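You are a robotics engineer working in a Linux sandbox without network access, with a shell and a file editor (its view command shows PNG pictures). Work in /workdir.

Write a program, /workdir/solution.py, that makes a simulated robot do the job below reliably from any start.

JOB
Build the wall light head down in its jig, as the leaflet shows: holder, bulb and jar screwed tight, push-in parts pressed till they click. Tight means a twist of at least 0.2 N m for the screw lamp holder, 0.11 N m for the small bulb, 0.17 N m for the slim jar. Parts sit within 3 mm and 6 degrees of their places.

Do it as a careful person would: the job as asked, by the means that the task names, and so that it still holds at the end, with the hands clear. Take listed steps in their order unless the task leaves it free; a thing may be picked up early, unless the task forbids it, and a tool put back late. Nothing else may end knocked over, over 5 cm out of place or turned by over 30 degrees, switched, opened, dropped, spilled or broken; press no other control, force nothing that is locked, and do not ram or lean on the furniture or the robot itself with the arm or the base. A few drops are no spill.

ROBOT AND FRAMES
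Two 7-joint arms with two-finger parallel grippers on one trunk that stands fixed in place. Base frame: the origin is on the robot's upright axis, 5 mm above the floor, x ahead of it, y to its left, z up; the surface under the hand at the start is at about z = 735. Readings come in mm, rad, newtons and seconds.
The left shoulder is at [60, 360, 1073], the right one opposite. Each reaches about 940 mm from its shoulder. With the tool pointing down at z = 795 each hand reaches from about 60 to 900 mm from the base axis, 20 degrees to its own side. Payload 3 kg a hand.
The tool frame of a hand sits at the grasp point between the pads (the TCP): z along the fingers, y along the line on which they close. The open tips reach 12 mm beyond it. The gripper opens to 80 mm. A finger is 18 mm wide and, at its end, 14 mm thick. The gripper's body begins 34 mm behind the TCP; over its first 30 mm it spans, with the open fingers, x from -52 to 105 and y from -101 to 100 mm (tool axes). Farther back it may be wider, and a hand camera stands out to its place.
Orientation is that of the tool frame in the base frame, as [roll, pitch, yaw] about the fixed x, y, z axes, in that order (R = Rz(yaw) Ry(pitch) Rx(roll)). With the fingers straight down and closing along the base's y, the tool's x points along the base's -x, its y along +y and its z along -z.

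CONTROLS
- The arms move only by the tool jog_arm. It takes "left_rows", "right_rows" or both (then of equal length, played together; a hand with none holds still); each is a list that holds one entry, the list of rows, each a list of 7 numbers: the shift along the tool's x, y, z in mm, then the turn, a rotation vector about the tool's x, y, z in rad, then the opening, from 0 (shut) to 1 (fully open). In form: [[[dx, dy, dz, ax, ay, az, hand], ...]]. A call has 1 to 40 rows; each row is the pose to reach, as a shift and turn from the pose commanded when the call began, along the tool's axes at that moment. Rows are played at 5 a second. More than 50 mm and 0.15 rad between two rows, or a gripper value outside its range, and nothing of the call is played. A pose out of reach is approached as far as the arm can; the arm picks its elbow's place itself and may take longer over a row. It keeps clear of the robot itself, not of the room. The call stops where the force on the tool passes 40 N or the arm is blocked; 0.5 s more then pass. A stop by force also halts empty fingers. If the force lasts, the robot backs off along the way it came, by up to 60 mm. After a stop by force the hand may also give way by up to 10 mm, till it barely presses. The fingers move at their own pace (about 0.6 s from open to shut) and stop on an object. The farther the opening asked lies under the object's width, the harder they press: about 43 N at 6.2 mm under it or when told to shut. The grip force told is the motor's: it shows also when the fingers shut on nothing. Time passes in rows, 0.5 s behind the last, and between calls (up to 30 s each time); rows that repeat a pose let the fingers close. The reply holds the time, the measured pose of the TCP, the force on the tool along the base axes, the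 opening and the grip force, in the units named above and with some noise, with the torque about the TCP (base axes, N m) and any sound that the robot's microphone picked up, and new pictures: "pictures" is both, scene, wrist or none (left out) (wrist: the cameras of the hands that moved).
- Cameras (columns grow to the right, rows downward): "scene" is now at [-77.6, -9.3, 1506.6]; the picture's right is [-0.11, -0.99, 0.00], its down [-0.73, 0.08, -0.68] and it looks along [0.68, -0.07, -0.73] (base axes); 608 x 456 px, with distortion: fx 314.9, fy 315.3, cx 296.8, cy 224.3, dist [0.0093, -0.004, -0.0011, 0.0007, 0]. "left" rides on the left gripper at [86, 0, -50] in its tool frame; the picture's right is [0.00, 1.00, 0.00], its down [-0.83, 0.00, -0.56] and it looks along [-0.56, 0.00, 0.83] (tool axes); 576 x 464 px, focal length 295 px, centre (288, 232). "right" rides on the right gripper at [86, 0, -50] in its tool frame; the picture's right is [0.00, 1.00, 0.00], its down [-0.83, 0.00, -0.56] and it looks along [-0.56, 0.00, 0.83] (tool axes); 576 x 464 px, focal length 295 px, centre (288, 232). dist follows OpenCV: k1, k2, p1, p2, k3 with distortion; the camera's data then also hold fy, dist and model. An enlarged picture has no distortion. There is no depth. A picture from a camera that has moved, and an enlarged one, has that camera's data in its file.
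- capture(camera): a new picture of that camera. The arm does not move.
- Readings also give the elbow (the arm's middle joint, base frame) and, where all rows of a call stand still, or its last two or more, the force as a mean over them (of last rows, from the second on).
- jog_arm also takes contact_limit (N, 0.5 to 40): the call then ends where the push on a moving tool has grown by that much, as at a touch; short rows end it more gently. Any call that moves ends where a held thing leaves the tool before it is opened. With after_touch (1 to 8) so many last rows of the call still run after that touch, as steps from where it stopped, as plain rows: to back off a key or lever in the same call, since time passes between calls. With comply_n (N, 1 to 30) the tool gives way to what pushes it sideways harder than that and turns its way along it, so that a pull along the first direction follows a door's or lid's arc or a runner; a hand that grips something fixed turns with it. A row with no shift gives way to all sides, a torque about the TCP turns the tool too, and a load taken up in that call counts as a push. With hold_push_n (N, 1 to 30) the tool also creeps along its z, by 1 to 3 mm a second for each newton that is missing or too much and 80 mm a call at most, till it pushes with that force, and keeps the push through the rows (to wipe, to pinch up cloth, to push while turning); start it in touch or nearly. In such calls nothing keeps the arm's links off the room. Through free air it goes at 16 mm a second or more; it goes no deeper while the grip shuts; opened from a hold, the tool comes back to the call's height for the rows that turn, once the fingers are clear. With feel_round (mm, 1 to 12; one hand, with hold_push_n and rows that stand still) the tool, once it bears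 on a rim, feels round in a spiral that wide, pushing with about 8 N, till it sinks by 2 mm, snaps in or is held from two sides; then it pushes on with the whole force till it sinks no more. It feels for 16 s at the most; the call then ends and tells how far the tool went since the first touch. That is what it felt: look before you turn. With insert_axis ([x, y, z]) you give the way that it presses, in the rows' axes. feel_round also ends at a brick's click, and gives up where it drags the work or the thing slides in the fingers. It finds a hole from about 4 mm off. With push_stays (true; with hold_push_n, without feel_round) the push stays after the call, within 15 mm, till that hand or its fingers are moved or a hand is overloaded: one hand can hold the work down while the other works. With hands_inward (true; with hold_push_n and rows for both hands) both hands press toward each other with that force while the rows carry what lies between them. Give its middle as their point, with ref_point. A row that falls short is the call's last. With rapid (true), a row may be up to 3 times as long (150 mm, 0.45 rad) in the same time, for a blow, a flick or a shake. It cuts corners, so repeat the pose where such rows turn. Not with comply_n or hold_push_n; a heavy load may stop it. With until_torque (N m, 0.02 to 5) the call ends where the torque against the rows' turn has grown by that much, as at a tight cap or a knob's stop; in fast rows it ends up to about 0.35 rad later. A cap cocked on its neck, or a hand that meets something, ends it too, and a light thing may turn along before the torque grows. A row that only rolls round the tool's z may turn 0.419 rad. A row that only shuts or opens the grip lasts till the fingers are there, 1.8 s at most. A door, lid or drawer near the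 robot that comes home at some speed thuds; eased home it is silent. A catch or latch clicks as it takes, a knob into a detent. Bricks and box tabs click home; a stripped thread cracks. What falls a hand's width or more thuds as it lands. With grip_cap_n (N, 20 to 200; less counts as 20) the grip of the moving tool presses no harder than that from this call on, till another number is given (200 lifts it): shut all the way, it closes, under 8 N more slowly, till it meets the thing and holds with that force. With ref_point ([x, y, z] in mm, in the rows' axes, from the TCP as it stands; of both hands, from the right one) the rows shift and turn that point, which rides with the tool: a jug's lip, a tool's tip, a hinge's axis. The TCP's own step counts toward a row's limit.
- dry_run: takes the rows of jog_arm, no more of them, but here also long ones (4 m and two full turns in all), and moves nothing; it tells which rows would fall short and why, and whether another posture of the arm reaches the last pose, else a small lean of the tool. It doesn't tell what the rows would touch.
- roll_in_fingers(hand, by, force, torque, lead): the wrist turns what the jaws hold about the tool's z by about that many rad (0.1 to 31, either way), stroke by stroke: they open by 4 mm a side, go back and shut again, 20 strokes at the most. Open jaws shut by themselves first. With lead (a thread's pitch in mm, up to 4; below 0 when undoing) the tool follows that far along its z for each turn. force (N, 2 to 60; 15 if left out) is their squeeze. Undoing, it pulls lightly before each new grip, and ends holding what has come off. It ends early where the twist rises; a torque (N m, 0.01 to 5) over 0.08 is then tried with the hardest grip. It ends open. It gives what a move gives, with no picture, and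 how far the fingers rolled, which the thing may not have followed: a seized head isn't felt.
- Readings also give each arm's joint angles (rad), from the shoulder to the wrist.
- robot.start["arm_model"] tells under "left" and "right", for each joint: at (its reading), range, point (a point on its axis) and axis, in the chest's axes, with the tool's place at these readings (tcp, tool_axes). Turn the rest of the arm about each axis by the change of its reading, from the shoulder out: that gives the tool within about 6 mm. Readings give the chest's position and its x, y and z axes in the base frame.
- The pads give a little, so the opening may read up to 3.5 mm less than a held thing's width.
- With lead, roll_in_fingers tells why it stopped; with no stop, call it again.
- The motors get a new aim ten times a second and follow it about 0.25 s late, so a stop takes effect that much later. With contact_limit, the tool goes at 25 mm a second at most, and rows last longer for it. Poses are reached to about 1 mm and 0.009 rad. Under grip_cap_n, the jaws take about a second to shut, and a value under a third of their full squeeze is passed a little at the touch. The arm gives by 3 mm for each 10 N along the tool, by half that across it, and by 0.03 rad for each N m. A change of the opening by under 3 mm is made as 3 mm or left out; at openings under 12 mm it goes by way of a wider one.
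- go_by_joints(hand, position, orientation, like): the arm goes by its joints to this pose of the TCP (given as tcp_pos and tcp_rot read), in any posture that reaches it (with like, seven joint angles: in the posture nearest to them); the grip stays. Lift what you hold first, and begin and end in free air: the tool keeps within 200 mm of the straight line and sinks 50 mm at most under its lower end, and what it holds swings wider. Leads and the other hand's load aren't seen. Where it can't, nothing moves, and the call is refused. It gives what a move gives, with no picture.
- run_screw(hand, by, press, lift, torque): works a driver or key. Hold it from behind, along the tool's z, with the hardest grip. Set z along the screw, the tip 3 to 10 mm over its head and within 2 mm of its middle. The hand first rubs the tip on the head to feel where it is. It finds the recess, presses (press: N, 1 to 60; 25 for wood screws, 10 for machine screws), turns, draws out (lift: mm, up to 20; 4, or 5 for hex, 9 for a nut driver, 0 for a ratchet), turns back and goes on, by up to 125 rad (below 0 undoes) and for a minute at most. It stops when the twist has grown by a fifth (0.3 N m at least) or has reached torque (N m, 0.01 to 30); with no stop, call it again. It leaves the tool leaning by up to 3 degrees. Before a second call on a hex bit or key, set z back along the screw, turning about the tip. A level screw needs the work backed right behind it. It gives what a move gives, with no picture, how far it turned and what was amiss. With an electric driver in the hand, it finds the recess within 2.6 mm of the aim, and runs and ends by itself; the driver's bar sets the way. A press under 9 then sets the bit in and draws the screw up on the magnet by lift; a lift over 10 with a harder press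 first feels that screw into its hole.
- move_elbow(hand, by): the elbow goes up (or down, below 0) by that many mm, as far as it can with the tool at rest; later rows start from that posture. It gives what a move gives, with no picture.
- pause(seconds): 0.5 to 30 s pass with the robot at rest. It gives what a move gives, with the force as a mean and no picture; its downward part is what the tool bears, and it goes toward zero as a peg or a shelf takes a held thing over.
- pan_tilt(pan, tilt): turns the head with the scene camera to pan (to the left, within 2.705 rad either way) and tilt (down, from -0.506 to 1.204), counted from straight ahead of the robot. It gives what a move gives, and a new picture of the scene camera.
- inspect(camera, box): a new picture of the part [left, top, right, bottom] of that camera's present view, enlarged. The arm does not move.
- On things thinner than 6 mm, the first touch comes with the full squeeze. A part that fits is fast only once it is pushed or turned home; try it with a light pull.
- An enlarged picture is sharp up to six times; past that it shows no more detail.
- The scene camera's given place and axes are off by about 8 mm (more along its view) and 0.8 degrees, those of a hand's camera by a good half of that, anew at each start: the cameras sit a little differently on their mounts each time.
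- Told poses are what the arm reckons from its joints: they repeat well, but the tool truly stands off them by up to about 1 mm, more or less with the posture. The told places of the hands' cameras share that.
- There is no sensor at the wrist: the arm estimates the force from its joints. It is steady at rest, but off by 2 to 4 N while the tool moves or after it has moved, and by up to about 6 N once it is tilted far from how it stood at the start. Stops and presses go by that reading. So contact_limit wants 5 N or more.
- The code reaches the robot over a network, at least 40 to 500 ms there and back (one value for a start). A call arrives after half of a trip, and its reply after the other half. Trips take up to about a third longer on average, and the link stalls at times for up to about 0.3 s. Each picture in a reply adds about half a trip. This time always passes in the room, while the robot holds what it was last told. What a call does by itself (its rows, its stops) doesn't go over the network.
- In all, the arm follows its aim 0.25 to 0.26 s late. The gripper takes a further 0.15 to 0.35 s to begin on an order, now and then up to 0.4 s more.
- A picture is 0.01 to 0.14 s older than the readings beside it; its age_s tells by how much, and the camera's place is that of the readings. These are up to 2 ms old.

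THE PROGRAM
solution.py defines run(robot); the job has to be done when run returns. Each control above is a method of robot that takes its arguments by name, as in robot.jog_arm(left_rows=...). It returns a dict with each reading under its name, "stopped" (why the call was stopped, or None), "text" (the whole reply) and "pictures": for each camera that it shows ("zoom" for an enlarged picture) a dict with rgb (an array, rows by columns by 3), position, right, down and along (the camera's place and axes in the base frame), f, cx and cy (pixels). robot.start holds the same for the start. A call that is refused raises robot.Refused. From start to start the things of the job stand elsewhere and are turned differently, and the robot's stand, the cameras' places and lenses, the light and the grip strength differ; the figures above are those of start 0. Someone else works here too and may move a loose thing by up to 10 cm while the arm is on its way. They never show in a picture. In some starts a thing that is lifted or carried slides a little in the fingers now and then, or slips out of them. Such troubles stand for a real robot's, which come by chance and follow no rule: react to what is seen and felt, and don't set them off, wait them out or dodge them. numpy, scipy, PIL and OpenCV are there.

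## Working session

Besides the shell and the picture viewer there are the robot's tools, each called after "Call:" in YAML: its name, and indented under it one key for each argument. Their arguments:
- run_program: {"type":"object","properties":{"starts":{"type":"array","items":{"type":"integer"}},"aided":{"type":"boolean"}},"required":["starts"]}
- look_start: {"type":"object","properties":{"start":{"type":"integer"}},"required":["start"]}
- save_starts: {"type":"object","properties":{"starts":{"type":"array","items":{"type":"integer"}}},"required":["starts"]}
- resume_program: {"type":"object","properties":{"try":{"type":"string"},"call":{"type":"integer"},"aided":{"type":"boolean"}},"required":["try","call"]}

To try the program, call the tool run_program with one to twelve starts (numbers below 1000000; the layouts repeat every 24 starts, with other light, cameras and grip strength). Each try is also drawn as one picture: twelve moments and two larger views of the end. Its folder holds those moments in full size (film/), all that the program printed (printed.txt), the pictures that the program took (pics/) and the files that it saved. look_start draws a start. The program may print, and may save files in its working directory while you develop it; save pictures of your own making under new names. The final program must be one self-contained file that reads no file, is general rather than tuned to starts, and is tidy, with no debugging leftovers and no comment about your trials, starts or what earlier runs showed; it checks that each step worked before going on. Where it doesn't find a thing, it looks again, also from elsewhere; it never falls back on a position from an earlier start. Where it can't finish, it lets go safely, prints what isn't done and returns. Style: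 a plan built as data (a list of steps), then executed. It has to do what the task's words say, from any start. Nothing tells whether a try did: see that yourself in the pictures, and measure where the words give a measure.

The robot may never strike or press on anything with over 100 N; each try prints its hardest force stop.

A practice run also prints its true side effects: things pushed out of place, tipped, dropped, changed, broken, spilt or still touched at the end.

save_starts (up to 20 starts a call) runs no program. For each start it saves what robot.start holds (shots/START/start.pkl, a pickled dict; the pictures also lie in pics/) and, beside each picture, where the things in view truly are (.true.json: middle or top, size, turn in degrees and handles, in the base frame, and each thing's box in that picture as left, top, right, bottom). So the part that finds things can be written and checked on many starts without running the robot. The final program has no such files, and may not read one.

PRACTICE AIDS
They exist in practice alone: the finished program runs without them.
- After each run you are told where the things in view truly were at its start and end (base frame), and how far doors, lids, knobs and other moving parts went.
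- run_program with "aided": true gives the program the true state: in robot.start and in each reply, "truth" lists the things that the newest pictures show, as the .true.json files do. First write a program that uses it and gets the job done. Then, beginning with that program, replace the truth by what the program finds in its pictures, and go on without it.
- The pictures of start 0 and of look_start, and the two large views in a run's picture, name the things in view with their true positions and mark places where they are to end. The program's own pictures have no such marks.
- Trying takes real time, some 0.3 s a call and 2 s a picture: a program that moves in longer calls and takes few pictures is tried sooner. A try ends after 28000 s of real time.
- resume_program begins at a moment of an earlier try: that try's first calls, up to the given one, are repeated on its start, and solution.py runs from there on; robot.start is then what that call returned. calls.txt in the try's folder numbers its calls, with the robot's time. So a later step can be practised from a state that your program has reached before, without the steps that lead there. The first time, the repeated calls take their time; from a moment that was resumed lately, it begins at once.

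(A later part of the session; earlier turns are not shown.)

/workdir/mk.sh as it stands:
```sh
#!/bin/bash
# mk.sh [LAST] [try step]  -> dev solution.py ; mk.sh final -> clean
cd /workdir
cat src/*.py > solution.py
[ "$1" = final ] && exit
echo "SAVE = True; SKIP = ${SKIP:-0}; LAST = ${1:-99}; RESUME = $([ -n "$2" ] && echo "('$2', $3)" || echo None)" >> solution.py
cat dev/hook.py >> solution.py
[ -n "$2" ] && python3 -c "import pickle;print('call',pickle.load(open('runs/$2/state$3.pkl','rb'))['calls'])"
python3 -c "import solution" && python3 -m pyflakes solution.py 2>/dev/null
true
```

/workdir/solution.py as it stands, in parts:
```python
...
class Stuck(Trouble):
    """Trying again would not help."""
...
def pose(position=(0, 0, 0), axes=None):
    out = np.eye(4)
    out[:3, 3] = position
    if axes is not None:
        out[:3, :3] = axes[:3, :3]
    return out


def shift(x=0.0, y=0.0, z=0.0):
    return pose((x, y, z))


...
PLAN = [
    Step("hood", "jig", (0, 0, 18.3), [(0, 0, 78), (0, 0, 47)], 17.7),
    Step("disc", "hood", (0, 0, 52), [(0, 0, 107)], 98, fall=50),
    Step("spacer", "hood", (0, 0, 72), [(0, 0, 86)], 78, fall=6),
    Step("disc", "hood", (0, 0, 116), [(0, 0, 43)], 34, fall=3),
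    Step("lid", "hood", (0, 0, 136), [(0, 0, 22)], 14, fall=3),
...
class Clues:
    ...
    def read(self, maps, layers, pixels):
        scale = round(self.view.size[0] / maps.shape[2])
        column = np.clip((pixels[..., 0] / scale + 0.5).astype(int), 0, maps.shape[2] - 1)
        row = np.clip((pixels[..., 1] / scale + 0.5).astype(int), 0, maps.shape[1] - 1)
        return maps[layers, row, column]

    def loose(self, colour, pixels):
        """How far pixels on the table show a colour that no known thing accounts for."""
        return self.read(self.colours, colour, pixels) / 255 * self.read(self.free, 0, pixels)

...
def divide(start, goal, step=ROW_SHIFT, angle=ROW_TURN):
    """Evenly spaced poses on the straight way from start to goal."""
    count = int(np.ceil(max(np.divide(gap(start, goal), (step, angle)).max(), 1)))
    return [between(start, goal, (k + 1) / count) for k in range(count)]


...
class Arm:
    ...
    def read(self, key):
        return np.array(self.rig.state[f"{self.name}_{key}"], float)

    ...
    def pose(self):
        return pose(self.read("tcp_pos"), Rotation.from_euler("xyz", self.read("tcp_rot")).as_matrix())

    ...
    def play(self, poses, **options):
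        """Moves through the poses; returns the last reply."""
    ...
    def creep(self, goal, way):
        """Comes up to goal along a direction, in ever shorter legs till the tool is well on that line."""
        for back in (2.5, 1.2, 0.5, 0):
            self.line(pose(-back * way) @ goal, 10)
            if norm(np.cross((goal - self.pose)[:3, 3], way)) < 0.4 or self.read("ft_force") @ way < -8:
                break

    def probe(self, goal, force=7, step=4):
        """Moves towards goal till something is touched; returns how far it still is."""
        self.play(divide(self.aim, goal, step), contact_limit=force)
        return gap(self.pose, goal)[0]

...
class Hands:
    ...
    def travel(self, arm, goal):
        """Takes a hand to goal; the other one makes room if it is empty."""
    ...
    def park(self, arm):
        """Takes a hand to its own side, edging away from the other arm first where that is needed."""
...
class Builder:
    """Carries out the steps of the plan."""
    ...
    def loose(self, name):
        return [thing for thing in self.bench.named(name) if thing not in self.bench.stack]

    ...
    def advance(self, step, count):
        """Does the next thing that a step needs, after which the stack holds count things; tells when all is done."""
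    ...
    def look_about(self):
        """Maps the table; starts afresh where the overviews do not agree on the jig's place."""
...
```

```bash
cd /workdir; for s in 155 160; do echo "== $s"; awk '/step 5 /,0' runs/049_start$s/log.txt | grep -v -E " res |move_elbow|ELBOW|watch|advance|locate|study|pick ->|find" | cut -c1-175 | head -24; done; echo == 154; grep -B6 -A4 "passed its limit" runs/049_start154/log.txt | grep -v " res " | cut -c1-200
```

```text
== 155
 514 ===== step 5 holder t=680 cpu=307
 514 carry_out holder
 530     m053 holder 3 share 0.88 moved [ 2.8 -2.2  0. ] 0.8deg
 530   pick_up (3.59 left <559.6 277.5 764.4|0.1 -0.0 66.9> (G(w27 t-90 z6) 41.00 <0.0 0.0 0.0|0.0 0.0 0.0>)) holder
 530    take left holder G(w27 t-90 z6) 41.00 <0.0 0.0 0.0|0.0 0.0 0.0>
 536     m054 holder 1 share 0.83 moved [0.4 0.7 0.4] 0.5deg
 539     probe -> 0.24
 540     grip left 0 -> 25.40 33.30
 541    # DROP jog_arm stopped in row 5 (left hand): the held thing left the tool; the commanded pose is now the measured one 0.00 79.70
 541    TROUBLE pick_up the holder slipped out of the left hand
 541  look_for holder holder
 543   # jog_arm left {}  {'heard': 'thud'} F [-0.6 -0.7 -3.5] w 79.70
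 544   # jog_arm left {}  {'heard': 'thud, thud'} F [ 0.3 -0.8 -2.7] w 79.70
== 160
 517 ===== step 5 holder t=755 cpu=286
 517 carry_out holder
 531     m055 holder 3 share 0.89 moved [ 0.5 -0.9  0. ] 1.1deg
 531   pick_up (4.37 left <423.9 304.6 760.1|-11.5 8.9 -127.7> (G(w27 t104 z5) 41.00 <0.0 0.0 0.0|0.0 0.0 0.0>)) holder
 531    take left holder G(w27 t104 z5) 41.00 <0.0 0.0 0.0|0.0 0.0 0.0>
 536     m056 holder 1 share 0.90 moved [-0.9 -0.6  0.4] 0.5deg
 540     probe -> 0.27
 541     grip left 0 -> 25.80 28.90
 542    # DROP jog_arm stopped in row 5 (left hand): the held thing left the tool; the commanded pose is now the measured one 0.00 79.60
 542    TROUBLE pick_up the holder slipped out of the left hand
 542  look_for holder holder
 544   # jog_arm left {}  {'heard': 'thud, thud'} F [-1.8 -0.2 -1.2] w 79.60
== 154
1067   pick_up (13.22 right <596.0 -369.6 754.9|13.0 7.4 42.9> (G(w6 t-90 z3) 15.17 <0.0 0.0 0.0|0.0 0.0 -12.6>)) pin
1067    take right pin G(w6 t-90 z3) 15.17 <0.0 0.0 0.0|0.0 0.0 -12.6>
1070     m165 pin 1 share 0.88 moved [-0.3  0.9  0.3] 0.1deg
1072      # jog_arm right {'contact_limit': 7} touch  F [-0.4 -1.6  1.6] w 15.00
1072     probe -> 1.31
1074     # jog_arm right {} STOP stopped in row 1 (right hand): the force on the tool passed its limit at 40 N (the readings are from after the stop); the commanded pose is now the measured one  F [-0
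1074     grip right 0 -> 2.60 0.10
1075    # DROP jog_arm None 79.70 0.00
1075    TROUBLE pick_up the pin slipped out of the right hand
1075  look_for pin pin
```

```bash
cd /workdir && python3 -c "
import cv2,numpy as np
cv2.imwrite('v/a.png',np.vstack([cv2.imread(f'runs/049_start{k}/film.png')[600:] for k in (155,160)]))"
```

```text
(no output)
```

View /workdir/v/a.png

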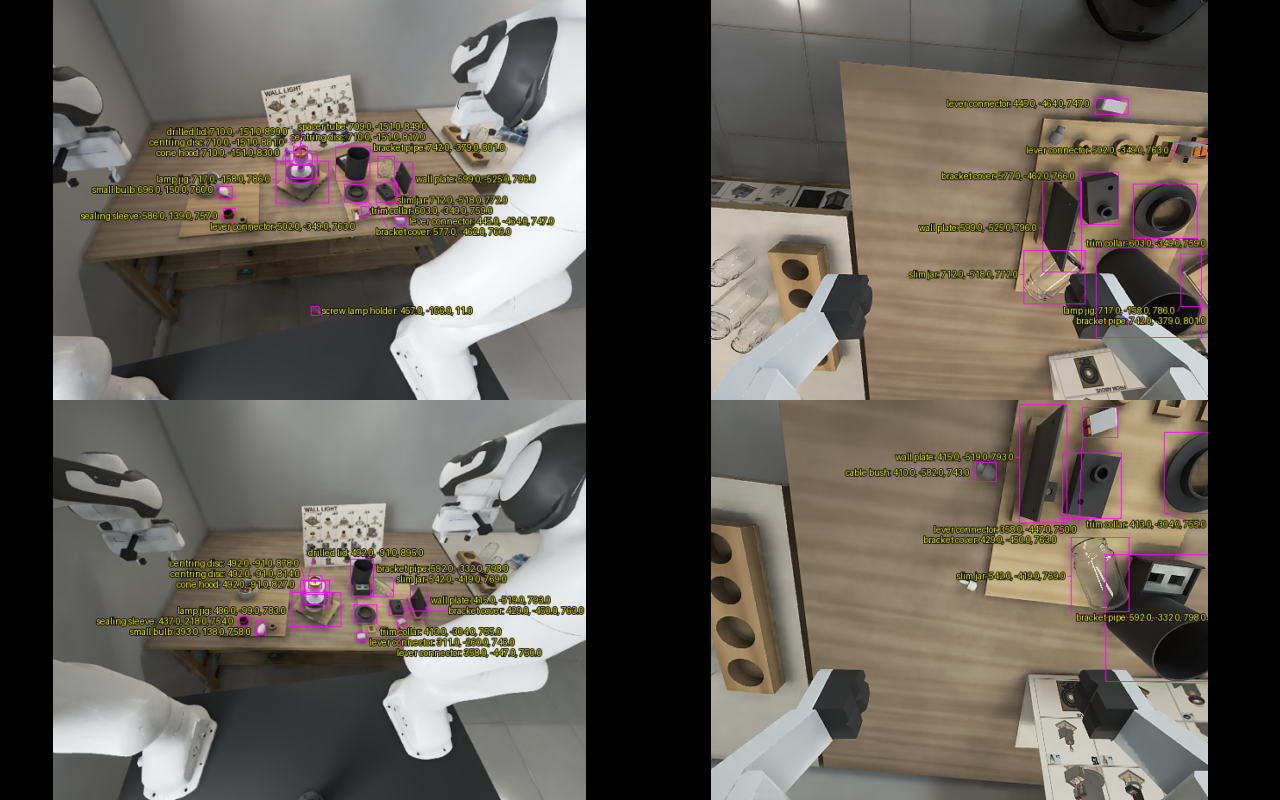

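```bash
cd /workdir && ./rd 049_start155 left 539-545; ./rd 049_start160 left 540-546; grep -E "^541 " runs/049_start155/texts.txt | cut -c1-420; ./mk.sh 5 049_start155 5; cat >> solution.py <<'EOF'
def _rec(self, step, trouble, count):
    r = self.rig.robot; print('after', trouble, self.rig.state['t'], self.rig.left.pose[:3, 3], self.rig.left.width)
    for k in range(14):
        a = r.capture(camera='left' if k % 2 == 0 else 'scene')
        print(a['t'], [(t['centre'], t['tilt'], t['yaw']) for t in a.get('truth', []) if 'holder' in t['name']], a.get('heard', ''))
    raise Stuck('done')
Builder.recover = _rec
Builder.pass_on = lambda self, way: (_ for _ in ()).throw(Stuck('no slip'))
EOF
```

```text
539 720.7 [560.1 278.4 764.8] [3.136 0.007 1.171] F [-0.6 -0.6 0.3] w 40.9 
540 722.4 [560.1 278.4 764.7] [3.136 0.009 1.171] F [-0.6 -0.5 0.2] w 25.4 
543 725.6 [548.7 275.6 863.9] [-3.107 -0.045 1.562] F [-0.6 -0.7 -3.5] w 79.7 
544 727.1 [535.6 272.9 914.8] [-3.103 -0.112 2.079] F [0.3 -0.8 -2.7] w 79.7 
545 728.6 [522.6 268.8 968.1] [-3.126 -0.158 2.625] F [1.4 -1.3 -1.6] w 79.7 
540 804.5 [423.0 303.9 760.9] [3.142 -0.244 -2.229] F [-1.1 -0.3 -0.8] w 40.9 
541 806.4 [422.9 303.9 761.0] [3.142 -0.244 -2.229] F [-1.2 -0.3 -0.8] w 25.8 
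544 810.8 [388.3 304.7 967.4] [-2.991 -0.276 -2.984] F [-1.8 -0.2 -1.2] w 79.6 
545 812.1 [388.4 303.5 967.2] [-2.991 -0.276 -2.983] F [-1.5 0.2 -2.1] w 79.6 
546 813.5 [373.9 301.4 996.5] [3.14 -0.197 -3.14] F [-1.8 0.1 -1.6] w 79.6 
call 514
```

Call:
resume_program:
  try: "049_start155"
  call: 514
  aided: true

```text
start 155: the program ran to its end; ended at 742 s after 37 calls; force stops 0; side effects: none; picture: runs/050_start155/film.png
truly, at the start (base frame, mm): lamp jig middle [717.0, -158.0, 786.0], turned -47.0 degrees; cone hood middle [756.0, 216.0, 821.0], turned -95.0 degrees; centring disc middle [752.0, 32.0, 756.0], turned 87.0 degrees; centring disc middle [624.0, 25.0, 756.0], turned -17.0 degrees; spacer tube middle [555.0, 219.0, 768.0], turned 62.0 degrees; drilled lid middle [631.0, 254.0, 754.0], turned -95.0 degrees; sealing sleeve middle [586.0, 139.0, 757.0], turned -105.0 degrees; bracket pipe middle [742.0, -379.0, 801.0], turned 17.0 degrees; wall plate middle [599.0, -525.0, 796.0], turned -93.0 degrees; screw lamp holder middle [552.0, 267.0, 760.0], turned -60.0 degrees; small bulb middle [513.0, 102.0, 762.0], turned -90.0 degrees; slim jar middle [712.0, -518.0, 772.0], turned 52.0 degrees; trim collar middle [603.0, -349.0, 759.0], turned -93.0 degrees; lever connector middle [445.0, -464.0, 747.0], turned 168.0 degrees; lever connector middle [502.0, -349.0, 763.0], turned 8.0 degrees; bracket cover middle [577.0, -462.0, 766.0], turned 103.0 degrees
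truly, at the end (base frame, mm): lamp jig middle [717.0, -158.0, 786.0], turned -47.0 degrees; cone hood middle [710.0, -151.0, 830.0], turned -46.0 degrees; centring disc middle [710.0, -151.0, 881.0], turned 84.0 degrees; centring disc middle [710.0, -151.0, 817.0], turned -89.0 degrees; spacer tube middle [709.0, -151.0, 849.0], turned -79.0 degrees; drilled lid middle [710.0, -151.0, 899.0], turned -41.0 degrees; sealing sleeve middle [586.0, 139.0, 757.0], turned -105.0 degrees; bracket pipe middle [742.0, -379.0, 801.0], turned 17.0 degrees; wall plate middle [599.0, -525.0, 796.0], turned -93.0 degrees; screw lamp holder middle [561.0, 277.0, 760.0], turned -22.0 degrees; small bulb middle [696.0, 150.0, 760.0], turned 151.0 degrees; slim jar middle [712.0, -518.0, 772.0], turned 52.0 degrees; trim collar middle [603.0, -349.0, 759.0], turned -93.0 degrees; lever connector middle [445.0, -464.0, 747.0], turned 168.0 degrees; lever connector middle [502.0, -349.0, 763.0], turned 8.0 degrees; bracket cover middle [577.0, -462.0, 766.0], turned 103.0 degrees
Trying the holder again: the holder slipped out of the left hand.
after the holder slipped out of the left hand 722.3 [560.6 278.  804.9] 0.0
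Trying the holder again: 't'.
after 't' 722.3 [560.6 278.  804.9] 0.0
Trying the holder again: 't'.
after 't' 722.3 [560.6 278.  804.9] 0.0
Trying the holder again: 't'.
after 't' 722.3 [560.6 278.  804.9] 0.0
Trying the holder again: 't'.
after 't' 722.3 [560.6 278.  804.9] 0.0
Trying the holder again: 't'.
after 't' 722.3 [560.6 278.  804.9] 0.0
Trying the holder again: 't'.
after 't' 722.3 [560.6 278.  804.9] 0.0
Trying the holder again: 't'.
after 't' 722.3 [560.6 278.  804.9] 0.0
Trying the holder again: 't'.
after 't' 722.3 [560.6 278.  804.9] 0.0
Trying the holder again: 't'.
after 't' 722.3 [560.6 278.  804.9] 0.0
Stopped: 't'. Not done: holder, sleeve, pipe, connector, connector, cover, grommet, plate, pin, bulb, jar, collar.
The left hand is not clear: the holder slipped out of the left hand.
step 5 t 720 cpu 27 MB 121
```

```bash
cd /workdir && cat > dev/slip.py <<'EOF'
def _adv(self, step, count):
    a = self.rig.left; r = self.rig.robot; part = self.loose('holder')[0]
    goal = pose([560.1 + DX, 278.4 + DY, 764.8], Rotation.from_euler('xyz', [3.136, 0.007, 1.171]).as_matrix())
    a.opening = 41
    self.hands.park(a.other); self.hands.travel(a, goal @ shift(z=-40)); a.creep(goal @ shift(z=-24), goal[:3, 2]); a.probe(goal)
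    a.opening = OPEN; a.play([a.aim] * ROWS, **OPT); print('grip', a.width, a.read('finger_force'), end=' ')
    rep = a.play(divide(a.aim, a.aim @ shift(z=-40), 9)); print(rep['t'], str(rep['stopped'])[:60], a.width)
    if WIDE: a.opening = 80; a.play([a.aim @ shift(z=-20)])
    for k in range(4):
        c = r.capture(camera='left' if k < 3 else 'scene')
        print(_re.findall(r't: [\d.]+', c['text'])[:1], [(t['centre'], t['tilt'], t['yaw']) for t in c.get('truth', []) if 'holder' in t['name']], end=' ')
        if k: print(r.pause(seconds=0.5 * k)['t'], end=' ')
    raise Stuck('done')
Builder.advance = _adv
def _run(robot):
    b = Builder(robot); b.look_about()
    with suppress(Stuck): b.advance(PLAN[5], 7)
EOF
cat > sl <<'EOF'
#!/bin/bash
cd /workdir; ./mk.sh 5 049_start155 5 >/dev/null; echo "DX = DY = 0; OPEN = 0; ROWS = 3; OPT = {}; WIDE = 0; $1" >> solution.py; cat dev/slip.py >> solution.py
EOF
chmod +x sl; ./sl "WIDE=1"
```

```text
(no output)
```

Call:
resume_program:
  try: "049_start155"
  call: 514
  aided: true

```text
start 155: the program ran to its end; ended at 701 s after 16 calls; force stops 0; side effects: none; picture: runs/051_start155/film.png
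truly, at the start (base frame, mm): lamp jig middle [717.0, -158.0, 786.0], turned -47.0 degrees; cone hood middle [756.0, 216.0, 821.0], turned -95.0 degrees; centring disc middle [752.0, 32.0, 756.0], turned 87.0 degrees; centring disc middle [624.0, 25.0, 756.0], turned -17.0 degrees; spacer tube middle [555.0, 219.0, 768.0], turned 62.0 degrees; drilled lid middle [631.0, 254.0, 754.0], turned -95.0 degrees; sealing sleeve middle [586.0, 139.0, 757.0], turned -105.0 degrees; bracket pipe middle [742.0, -379.0, 801.0], turned 17.0 degrees; wall plate middle [599.0, -525.0, 796.0], turned -93.0 degrees; screw lamp holder middle [552.0, 267.0, 760.0], turned -60.0 degrees; small bulb middle [513.0, 102.0, 762.0], turned -90.0 degrees; slim jar middle [712.0, -518.0, 772.0], turned 52.0 degrees; trim collar middle [603.0, -349.0, 759.0], turned -93.0 degrees; lever connector middle [445.0, -464.0, 747.0], turned 168.0 degrees; lever connector middle [502.0, -349.0, 763.0], turned 8.0 degrees; bracket cover middle [577.0, -462.0, 766.0], turned 103.0 degrees
truly, at the end (base frame, mm): lamp jig middle [717.0, -158.0, 786.0], turned -47.0 degrees; cone hood middle [710.0, -151.0, 830.0], turned -46.0 degrees; centring disc middle [710.0, -151.0, 881.0], turned 84.0 degrees; centring disc middle [710.0, -151.0, 817.0], turned -89.0 degrees; spacer tube middle [709.0, -151.0, 849.0], turned -79.0 degrees; drilled lid middle [710.0, -151.0, 899.0], turned -41.0 degrees; sealing sleeve middle [586.0, 139.0, 757.0], turned -105.0 degrees; bracket pipe middle [742.0, -379.0, 801.0], turned 17.0 degrees; wall plate middle [599.0, -525.0, 796.0], turned -93.0 degrees; screw lamp holder middle [568.0, 273.0, 760.0], turned -23.0 degrees; small bulb middle [696.0, 150.0, 760.0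], turned 151.0 degrees; slim jar middle [712.0, -518.0, 772.0], turned 52.0 degrees; trim collar middle [603.0, -349.0, 759.0], turned -93.0 degrees; lever connector middle [445.0, -464.0, 747.0], turned 168.0 degrees; lever connector middle [502.0, -349.0, 763.0], turned 8.0 degrees; bracket cover middle [577.0, -462.0, 766.0], turned 103.0 degrees
grip 25.4 32.9 693.4 stopped in row 5 (left hand): the held thing left the tool;  0.0
[] [([568.0, 273.0, 760.0], 90, -23.0)] [] [([568.0, 273.0, 760.0], 90, -23.0)] 696.5 [] [([568.0, 273.0, 760.0], 90, -23.0)] 698.4 [] [([568.0, 273.0, 760.0], 90, -23.0)] 700.8 step -1 t 695 cpu 1 MB 103
```

```bash
cd /workdir && ls && cat mk.sh && wc -l src/*.py && cat sl && cat dev/slip.py
```

```text
dev
ed.py
final_a.py
final_b.py
lg
mk.sh
pics
rd
runs
shots
sl
solution.py
src
start0
tools_truth.py
tr
tx
v
#!/bin/bash
# mk.sh [LAST] [try step]  -> dev solution.py ; mk.sh final -> clean
cd /workdir
cat src/*.py > solution.py
[ "$1" = final ] && exit
echo "SAVE = True; SKIP = ${SKIP:-0}; LAST = ${1:-99}; RESUME = $([ -n "$2" ] && echo "('$2', $3)" || echo None)" >> solution.py
cat dev/hook.py >> solution.py
[ -n "$2" ] && python3 -c "import pickle;print('call',pickle.load(open('runs/$2/state$3.pkl','rb'))['calls'])"
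python3 -c "import solution" && python3 -m pyflakes solution.py 2>/dev/null
true
   107 src/00_head.py
   241 src/10_shape.py
    88 src/20_parts.py
    26 src/25_plan.py
   192 src/30_fit.py
   215 src/35_search.py
    82 src/40_kin.py
   256 src/50_arm.py
   171 src/60_bench.py
   177 src/70_hands.py
   314 src/80_grasp.py
   462 src/90_build.py
  2331 total
#!/bin/bash
cd /workdir; ./mk.sh 5 049_start155 5 >/dev/null; echo "DX = DY = 0; OPEN = 0; ROWS = 3; OPT = {}; WIDE = 0; $1" >> solution.py; cat dev/slip.py >> solution.py
def _adv(self, step, count):
    a = self.rig.left; r = self.rig.robot; part = self.loose('holder')[0]
    goal = pose([560.1 + DX, 278.4 + DY, 764.8], Rotation.from_euler('xyz', [3.136, 0.007, 1.171]).as_matrix())
    a.opening = 41
    self.hands.park(a.other); self.hands.travel(a, goal @ shift(z=-40)); a.creep(goal @ shift(z=-24), goal[:3, 2]); a.probe(goal)
    a.opening = OPEN; a.play([a.aim] * ROWS, **OPT); print('grip', a.width, a.read('finger_force'), end=' ')
    rep = a.play(divide(a.aim, a.aim @ shift(z=-40), 9)); print(rep['t'], str(rep['stopped'])[:60], a.width)
    if WIDE: a.opening = 80; a.play([a.aim @ shift(z=-20)])
    for k in range(4):
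        c = r.capture(camera='left' if k < 3 else 'scene')
        print(_re.findall(r't: [\d.]+', c['text'])[:1], [(t['centre'], t['tilt'], t['yaw']) for t in c.get('truth', []) if 'holder' in t['name']], end=' ')
        if k: print(r.pause(seconds=0.5 * k)['t'], end=' ')
    raise Stuck('done')
Builder.advance = _adv
def _run(robot):
    b = Builder(robot); b.look_about()
    with suppress(Stuck): b.advance(PLAN[5], 7)
```

```bash
cd /workdir && cat src/90_build.py
```

```text
# ---------------------------------------------------------------- building

OTHER_POSTURE = leeway(0.7, 0.002)
UNMOVED, UNTURNED, SLID = leeway(0.3, 0.015), leeway(2, 0.015), leeway(4, 0.12)  # a part in the fingers
IN_SEAT, IN_CATCH = leeway(2, 0.05, 4, 0.03), leeway(2, 0.02, 4, 0.008)  # a part in the stack
SEEN, CLEARLY_SEEN = 0.4, 0.55
NUDGES = [UPRIGHT] + [pose(1.2 * outward(bearing, 0)) for bearing in ALL_ROUND[::4]]
TWISTS = [turn(angle * DEG * Z) for angle in sorted(range(-40, 50, 5), key=abs) if angle]


def ball_round(thing):
    return thing.middle, thing.shape.radius + 12


class Builder:
    """Carries out the steps of the plan."""

    def __init__(self, robot):
        self.rig, self.bench = Rig(robot), Bench()
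        self.hands = Hands(self.rig, self.bench)
        self.origin = None  # where the part in hand was taken from
        self.tidied = pose()  # where the jig stood when room was last made round it

    def home(self, step):
        """Where the part of a step is to end: on its host, and turned as the jig is unless the host sets that."""
        hosts = [thing.place for thing in self.bench.stack if thing.name == step.host]
        host = hosts[0] if hosts else self.home(next(other for other in PLAN if other.part == step.host))
        home = host @ shift(*step.at)
        return home @ turn(heading(inv(home) @ self.bench.jig.place) * Z) if step.host == "hood" else home

    def aim(self, step, part, offset=(0, 0, 0)):
        """The pose at home, or at an offset from there, that is nearest to how the part is turned now."""
        home = self.home(step) @ shift(*offset)
        spin = heading(inv(home) @ part.place)
        return home @ turn((spin if part.shape.round else spin - wrap(spin, SYMMETRY.get(part.name, 2 * PI))) * Z)

    def planner(self, step, part, foresight=False):
        """With foresight, the planner reckons with the stack as it will stand when the step's turn comes."""
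        earlier = PLAN[len(self.bench.stack) - 1:PLAN.index(step)] if foresight else []
        coming = [Thing(other.part, SHAPES[other.part], self.home(other)) for other in earlier]
        return Planner(self.hands, part, self.home(step), step, self.bench.besides(part) + coming)

    def measure(self, part, views, guesses=(), play=LOOSE, stack=()):
        """Fits a part, and the stack if given, to close-ups; returns the share of its outline found.

        The result holds for the hand that took the last view, in the posture that it had then.
        """
        others, scores = [thing for thing in self.bench.things if thing is not part], []
        free = {view.slack: SLACK if view.slack is views[-1].slack else OTHER_POSTURE for view in views}
        if part.name == "hood":  # its small square foot shows too little of how it is turned
            play = np.append(play[:5], 0.001)
        for place in [part.place, *guesses]:
            guess = part.at(place)
            share, = fit(views, [guess], {**free, guess: play}, others, (5, 3.5, 2.5, 1.7, 1.2, 0.8))
            scores.append(((share + orange_found(views, guess)) * (1 if scores else 1.03), guess.place))
            for slack in free:
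                slack.place = pose()
        part.place, free[part] = max(scores, key=lambda entry: entry[0])[1], play
        for first, thing in enumerate(stack):
            if thing.name == "jig":
                free[tuple(stack)] = leeway(1.5, 0.01, 0.7, 0.001)
            elif thing.name in ("hood", "pipe"):
                free[tuple(stack[first:])] = leeway(0.6, 0.01, 0.1, 0.003)
        share, *of_stack = fit(views, [part, *stack], free, others, (2.5, 1.7, 1.2, 0.8, 0.6))
        if 0 < max(of_stack, default=0) < SEEN:
            raise Shifted("the jig is no longer where it was")
        return share

    def study(self, part):
        """Looks at a loose part closely from three sides; tells whether it is there."""
        arm = self.hands.nearer(part.middle)
        self.hands.park(arm.other)
        arm.opening = WIDEST
        for board in self.bench.named("left board") if part.name == "hood" else ():
            part.place = part.place @ turn(heading(inv(part.place) @ board.place) * Z)
        share = self.measure(part, self.hands.close_ups(arm, part, 3), twins(part))
        if part.name in TWO_ENDED and part.place[2, 2] < 0:
            part.place = part.place @ turn_about(part.shape.middle, PI * X)
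        if part.shape.round:
            part.place = part.place @ turn(np.arctan2(part.place[2, 1], part.place[2, 0]) * Z)
        return share > SEEN

    def loose(self, name):
        return [thing for thing in self.bench.named(name) if thing not in self.bench.stack]

    def look_for(self, step, part):
        """Looks for a part round the place where it was last, and on the way to its home."""
        self.bench.things.remove(part)
        clues = self.hands.look_round(part.middle)
        hints = [self.home(step) @ shift(z=z) for z in np.linspace(0, step.entry, 4)]
        if clues:
            self.bench.find(part.name, clues, part.middle, (200, 200), True, hints)

    def look_for_jig(self):
        for arm in self.rig.arms:
            if arm.held:
                arm.play(divide(arm.aim, shift(z=50) @ arm.aim, 12))
                self.hands.park(arm)
        clues = self.hands.look_round(self.bench.jig.middle)
        if clues:
            self.bench.find_stack(clues)

    def locate(self, step, rank):
        """A loose part for a step, freshly measured; of two, the one that ranks first."""
        surveys = 0
        for _ in range(6):
            if not self.loose(step.part) and surveys < 2:
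                surveys += 1
                self.bench.map_again(self.hands.survey(), step.part)
            parts = self.loose(step.part)
            if len(parts) > 1:
                parts.sort(key=rank)
            if parts and self.study(parts[0]):
                return parts[0]
            if parts:
                self.look_for(step, parts[0])
        raise Stuck(f"the {step.part} was not found")

    def take(self, arm, part, grasp, opening, skew=UPRIGHT, views=()):
        """Closes a hand on a part, after a last look at it unless something hides it from the hand's camera."""
        arm.opening = min(max(opening + 10, 45), WIDEST)
        ready = part.place @ grasp.tool @ skew @ shift(z=-READY)
        self.hands.travel(arm, ready)
        play = leeway(2, 0.05) if views else leeway(1.5, 0.03, 0.4, 0.01)
        views = [*views, *arm.close_ups(ball_round(part))]
        shown = any(view.shows(part, self.bench.things) for view in views)
        if shown and self.measure(part, views, play=play) < 0.8 * SEEN:
            raise Trouble(f"the {part.name} is no longer where it was")
        arm.opening, goal = min(opening, WIDEST), part.place @ grasp.tool @ skew
        arm.creep(goal @ shift(z=-24), goal[:3, 2])
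        if arm.probe(goal) < 4:
            if self.rig.state["stopped"]:
                arm.line(arm.aim @ shift(z=-2))
            arm.grip(0)
            if max(grasp.width - 5, 0.8) < arm.width < grasp.width + 2.5:
                part.place = goal @ inv(grasp.tool)
                arm.held, arm.held_width = part, grasp.width
                return
            arm.grip(opening)
        arm.line(ready, 12)
        raise Trouble(f"the fingers did not close on the {part.name} as they should")

    def pick_up(self, way, part):
        arm, self.origin = way.arm, part.place
        self.take(arm, part, *way.detail)
        arm.line(shift(z=READY) @ arm.aim if part.place[2, 2] > 0.98 else arm.aim @ shift(z=-READY), 9)

    def push_aside(self, way, part):
        arm = way.arm
        arm.grip(0)
        self.hands.travel(arm, way.tool @ shift(z=-READY))
        if arm.probe(way.tool) < 4:
            short = arm.probe(pose(way.detail) @ way.tool, force=10)
            part.place = pose(max(SHOVE - short, 0) * unit(way.detail)) @ part.place
        arm.line(pose(-4 * unit(way.detail)) @ arm.aim @ shift(z=-READY), 9)

    def let_go(self, arm, spare, back):
        """Opens the fingers a little and draws the hand back by the given shift."""
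        arm.held = None
        arm.grip(max(arm.held_width + spare, arm.width))
        arm.play(divide(arm.aim, pose(back) @ arm.aim, 12))

    def measure_held(self, arm, views, stack=()):
        """Finds how a part sits in a hand; it counts as turned only where views from two sides clearly show that."""
        part, expected = arm.held, arm.held.place

        def share_with(play):
            share, part.place = self.measure(part, views, [], play), expected
            return share

        sides = {view.slack for view in views if view.shows(part, stack)}
        play = UNMOVED if len(sides) < 2 else SLID if share_with(SLID) > 1.05 * share_with(UNTURNED) else UNTURNED
        if self.measure(part, views, [], play, stack) > CLEARLY_SEEN:
            return
        middle = apply(arm.pose, 6 * Z)
        guesses = [change @ expected for axis in arm.pose[:3, :3].T for size in (-2, -1, 1, 2)
                   for change in (turn_about(middle, 0.25 * size * axis), pose(5 * size * axis))]
        if self.measure(part, views, guesses, SLID, stack) < 0.8 * SEEN:
            part.place = expected
            raise Trouble(f"the {part.name} does not show in the hand")

    def pass_on(self, way):
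        """Gives a part to the other hand, which takes it as the step needs."""
        giver, taker, part = way.arm, way.arm.other, way.arm.held
        self.hands.travel(giver, way.tool)
        taker.opening = WIDEST
        views = self.hands.close_ups(taker, part, 1, giver.close_ups(ball_round(part)))
        planned = giver.hold
        self.measure_held(giver, views)
        if np.less(gap(planned, giver.hold), (2.2, 0.06)).all():
            self.take(taker, part, way.detail, way.detail.width + 2 * min(way.detail.spare, 6), views=views)
            self.let_go(giver, 8, -60 * giver.aim[:3, 2])

    def lay_down(self, way):
        self.hands.travel(way.arm, shift(z=25) @ way.tool)
        way.arm.probe(shift(z=-1) @ way.tool, force=6)
        self.let_go(way.arm, 10, -50 * way.tool[:3, 2])

    def balls(self, part):
        foot = max(part.shape.high[:2] - part.shape.low[:2]) / 2
        return (apply(part.place, part.shape.middle * (1, 1, 0.3)), foot + 18), (part.middle, part.shape.radius + 50)

    def line_up(self, step, arm, offset):
        """Brings the held part to an offset from its home, as both cameras show it."""
        part = arm.held
        for _ in range(4):
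            views = arm.other.close_ups(*self.balls(part)) + arm.close_ups(*self.balls(part))
            self.measure_held(arm, views, self.bench.stack)
            goal = self.aim(step, part, offset)
            if np.less(gap(part.place, goal), (2.5, 0.04)).all():
                return
            short = arm.probe(goal @ arm.hold)
        if short > 4:
            raise Trouble(f"the {part.name} is blocked on its way in")

    def lower(self, step, arm, early):
        """Lowers the held part gently; where it catches, tries again close by. Tells whether it met its seat."""
        aim, height = self.aim(step, arm.held), step.entry
        deep_enough = max(step.bite, 2, early + min((step.entry - early) / 8, 2))
        for nudge in NUDGES + TWISTS * (step.part == "hood"):
            goal = aim @ nudge @ arm.hold
            arm.creep(shift(z=height + 0.5) @ goal, -Z)
            for force in (7, 9, 9, 9, 9):
                arm.probe(shift(z=early - 0.7 if early else -3) @ goal, force)
                before, height = height, self.offset(step, arm.held)[2, 3]
                if height < deep_enough:
                    return height > -2.2 or self.rig.fastened
                if force > 7 and height > before - 0.7:
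                    break
        return False

    def insert(self, way, step):
        """Lines the held part up over its home, lowers it, and fastens it if the grasp allows that."""
        arm, part, early = way.arm, way.arm.held, way.detail
        self.hands.travel(arm, pose(self.home(step)[:3, :3] @ step.via[0] + 10 * Z) @ way.tool)
        foot = part.shape.points[part.shape.points[:, 2] < 12]
        arm.other.opening = WIDEST
        self.hands.watch(arm.other, apply(part.place, np.vstack([foot, foot - 14 * Z])), [arm.eye],
                         arm.body(way.tool) + arm.body(shift(z=60) @ arm.pose))
        self.line_up(step, arm, step.via[0])
        above = arm.aim
        for offset in step.via[1:]:
            arm.probe(self.aim(step, part, offset) @ arm.hold)
            self.line_up(step, arm, offset)
        if not self.lower(step, arm, early):
            arm.line(above, 8)
            raise Trouble(f"the {part.name} did not find its seat")
        self.bench.stack.append(part)
        arm.held = None
        if step.torque and arm.pose[2, 2] < -0.995:
            self.screw(step, arm)
        elif step.bite and not step.torque and not early:
            self.press(step, arm)
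        self.let_go(arm, 4, -50 * arm.aim[:3, 2])

    def offset(self, step, part):
        return inv(self.aim(step, part)) @ part.place

    def is_within(self, step, part, height, angle):
        """Whether a part is on the way into its home, and off it by no more than that."""
        offset = self.offset(step, part)
        return norm(offset[:2, 3]) < 3.5 and abs(offset[2, 3]) < height and norm(rotvec(offset)) < angle

    def press(self, step, arm):
        """Presses ever harder till the part clicks."""
        for force in (15, 24, 33):
            if not self.rig.fastened:
                arm.probe(shift(z=-force - step.bite) @ arm.aim, force, 2)

    def roll(self, arm, **options):
        reply = self.rig.call("roll_in_fingers", hand=arm.name, **options)
        arm.opening = arm.width
        return reply.get("fingers rolled", 0)

    def screw(self, step, arm):
        """Turns a part till it is tight, with a twist well over the least one.

        A part that is tight too soon has jammed on its thread, and is undone and started afresh.
        """
        self.hands.park(arm.other)
        rolled = 0
        for _ in range(8):
            if self.rig.fastened:
                self.roll(arm, by=-6, force=40, torque=2 * step.torque, lead=-step.lead)
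                arm.grip(0)
                arm.probe(shift(z=-step.entry) @ arm.aim)
                self.rig.fastened, rolled = False, 0
            rolled += self.roll(arm, by=30, force=20, torque=1.35 * step.torque, lead=step.lead)
            if self.rig.fastened and rolled > 2.5:
                break
        self.rig.fastened &= rolled > 2.5
        above = shift(z=16) @ arm.aim
        arm.caught = all(arm.probe(above, 6) > 10 for _ in range(3))
        if arm.caught:
            raise Stuck(f"the {step.part} clings to the open {arm.name} hand")

    def screw_home(self, way, step, part):
        self.take(way.arm, part, way.detail, way.detail.width + 8)
        way.arm.held = None
        self.screw(step, way.arm)
        self.let_go(way.arm, 4, 50 * Z)

    def press_home(self, way, step):
        arm = way.arm
        arm.grip(way.detail.width)
        self.hands.travel(arm, shift(z=12) @ way.tool)
        arm.probe(shift(z=-step.entry) @ way.tool)
        self.press(step, arm)
        arm.play(divide(arm.aim, shift(z=30) @ way.tool, 12))

    def is_home(self, step, part):
        """Looks from two sides whether a part in the stack sits where it should."""
        part.place, views = self.aim(step, part), []
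        for arm in sorted(self.rig.arms, key=lambda arm: norm(arm.eye - part.middle)):
            arm.opening = WIDEST
            self.hands.watch(arm, apply(part.place, part.shape.points), [view.camera[:3, 3] for view in views])
            views += arm.close_ups(*self.balls(part))
        guesses = [part.place @ shift(z=z) for z in np.arange(6, step.entry + 6, 8)]
        clicked = self.rig.fastened and not step.torque
        share = self.measure(part, views, guesses, IN_CATCH if clicked else IN_SEAT, self.bench.stack[:-1])
        if share < 0.8 * SEEN:
            self.bench.stack.remove(part)
            raise Trouble(f"the {part.name} does not show in its place")
        seated = self.is_within(step, part, 3 if clicked else 2.2, 0.085)
        if seated and self.rig.fastened:
            part.place = self.aim(step, part)
        return seated

    def attempt(self, act, way, *details):
        """Acts in a way, if there is one; a way that goes wrong is shunned afterwards."""
        if np.isinf(way.cost):
            return False
        try:
            act(way, *details)
        except Trouble:
            way.arm.shunned.append(way.tool)
            raise
        return True

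    def put_away(self, step, arm):
        """Lays a held part on a free spot, or else back where it came from."""
        way = self.planner(step, arm.held, True).put_down(arm, Grasp(arm.hold, arm.held_width))
        return self.attempt(self.lay_down, cheapest([way, Way(200, arm, self.origin @ arm.hold, None)]))

    def advance(self, step, count):
        """Does the next thing that a step needs, after which the stack holds count things; tells when all is done."""
        arm = next((arm for arm in self.rig.arms if arm.held), None)
        if arm:
            planner, grasp = self.planner(step, arm.held), Grasp(arm.hold, arm.held_width)
            acted = (self.attempt(self.insert, planner.delivery(arm, grasp), step)
                     or self.attempt(self.pass_on, planner.hand_over(arm, grasp)) or self.put_away(step, arm))
        elif len(self.bench.stack) < count:
            part = self.locate(step, lambda part: self.planner(step, part).best_pick().cost)
            if self.is_within(step, part, step.entry - 1, 0.15):
                self.bench.stack.append(part)
                return False
            planner = self.planner(step, part)
            acted = (self.attempt(self.pick_up, planner.best_pick(), part)
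                     or self.attempt(self.push_aside, planner.shove(), part))
        else:
            part = self.bench.stack[-1]
            if self.is_home(step, part) and (self.rig.fastened or not step.bite):
                return True
            planner = self.planner(step, part)
            if step.torque:
                straight = [grasp for grasp in GRASPS[part.name] if grasp.tool[2, 2] < -0.999]
                acted = self.attempt(self.screw_home, planner.finishing(straight), step, part)
            else:
                acted = self.attempt(self.press_home, planner.finishing(PRESSES[part.name]), step)
        if not acted:
            raise Trouble(f"no hand can get at the {step.part}")
        return False

    def recover(self, step, trouble, count):
        """Looks for what has moved or fallen, and lays down a part that keeps giving trouble, to take it anew."""
        if isinstance(trouble, Shifted):
            self.look_for_jig()
        for arm in self.rig.arms:
            if arm.held and isinstance(trouble, Dropped):
                part, arm.held = arm.held, None
                self.look_for(step, part)
            elif arm.held and count % 4 == 0:
                self.put_away(step, arm)

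    def persist(self, step, advance):
        """Calls advance till it tells that all is done, and recovers from what goes wrong in between."""
        self.rig.fastened, trouble, count = False, None, 0
        for arm in self.rig.arms:
            arm.shunned = []
        for _ in range(30):
            try:
                if trouble:
                    self.recover(step, trouble, count)
                trouble = None
                self.hands.ease_arms()
                if advance():
                    return
            except MISHAPS as new:
                trouble, count = new, count + 1
                if count > 10 or isinstance(trouble, Stuck):
                    raise
                print(f"Trying the {step.part} again: {trouble}.")
        raise Stuck(f"the {step.part} does not go home")

    def carry_out(self, step):
        count = len(self.bench.stack) + 1
        self.persist(step, lambda: self.advance(step, count))

    def is_safe(self, step, part):
        """Whether a part can wait where it is: it won't roll off an edge, and the stack won't hem it in."""
        if self.bench.teeters(part):
            return False
        return (norm((part.middle - self.bench.jig.middle)[:2]) > 170
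                or self.planner(step, part, True).best_pick().cost <= self.planner(step, part).best_pick().cost + 4)

    def make_safe(self, step):
        """Does the next thing to move a part to a safe spot; tells when it is there."""
        arm = next((arm for arm in self.rig.arms if arm.held), None)
        if arm:
            return self.put_away(step, arm)
        part = self.locate(step, lambda part: self.is_safe(step, part))
        return self.is_safe(step, part) or not self.attempt(self.pick_up, self.planner(step, part).best_pick(), part)

    def look_about(self):
        """Maps the table; starts afresh where the overviews do not agree on the jig's place."""
        for needed in (0.58, 0.52, 0.45):
            clues = self.hands.survey() if self.hands.find_jig() else []
            if clues and self.bench.pin_down_jig(clues, needed):
                self.bench.map_out(clues)
                return
        raise Stuck("the jig was not found")

    def tidy_up(self):
        """Moves the parts that cannot wait where they are, once for each place of the jig."""
        if gap(self.tidied, self.bench.jig.place)[0] < 15:
            return
        self.tidied = self.bench.jig.place
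        for step in PLAN:
            if not all(self.is_safe(step, part) for part in self.loose(step.part)):
                self.persist(step, lambda: self.make_safe(step))


def run(robot):
    builder, steps = Builder(robot), list(PLAN)
    try:
        builder.look_about()
        while steps:
            builder.tidy_up()
            builder.carry_out(steps[0])
            del steps[0]
        print("The wall light is built.")
    except MISHAPS as trouble:
        print(f"Stopped: {trouble}. Not done: {', '.join(step.part for step in steps)}.")
    for arm in builder.rig.arms:
        try:
            if arm.held:
                builder.put_away(steps[0], arm)
            builder.hands.park(arm)
        except MISHAPS as trouble:
            print(f"The {arm.name} hand is not clear: {trouble}.")
```

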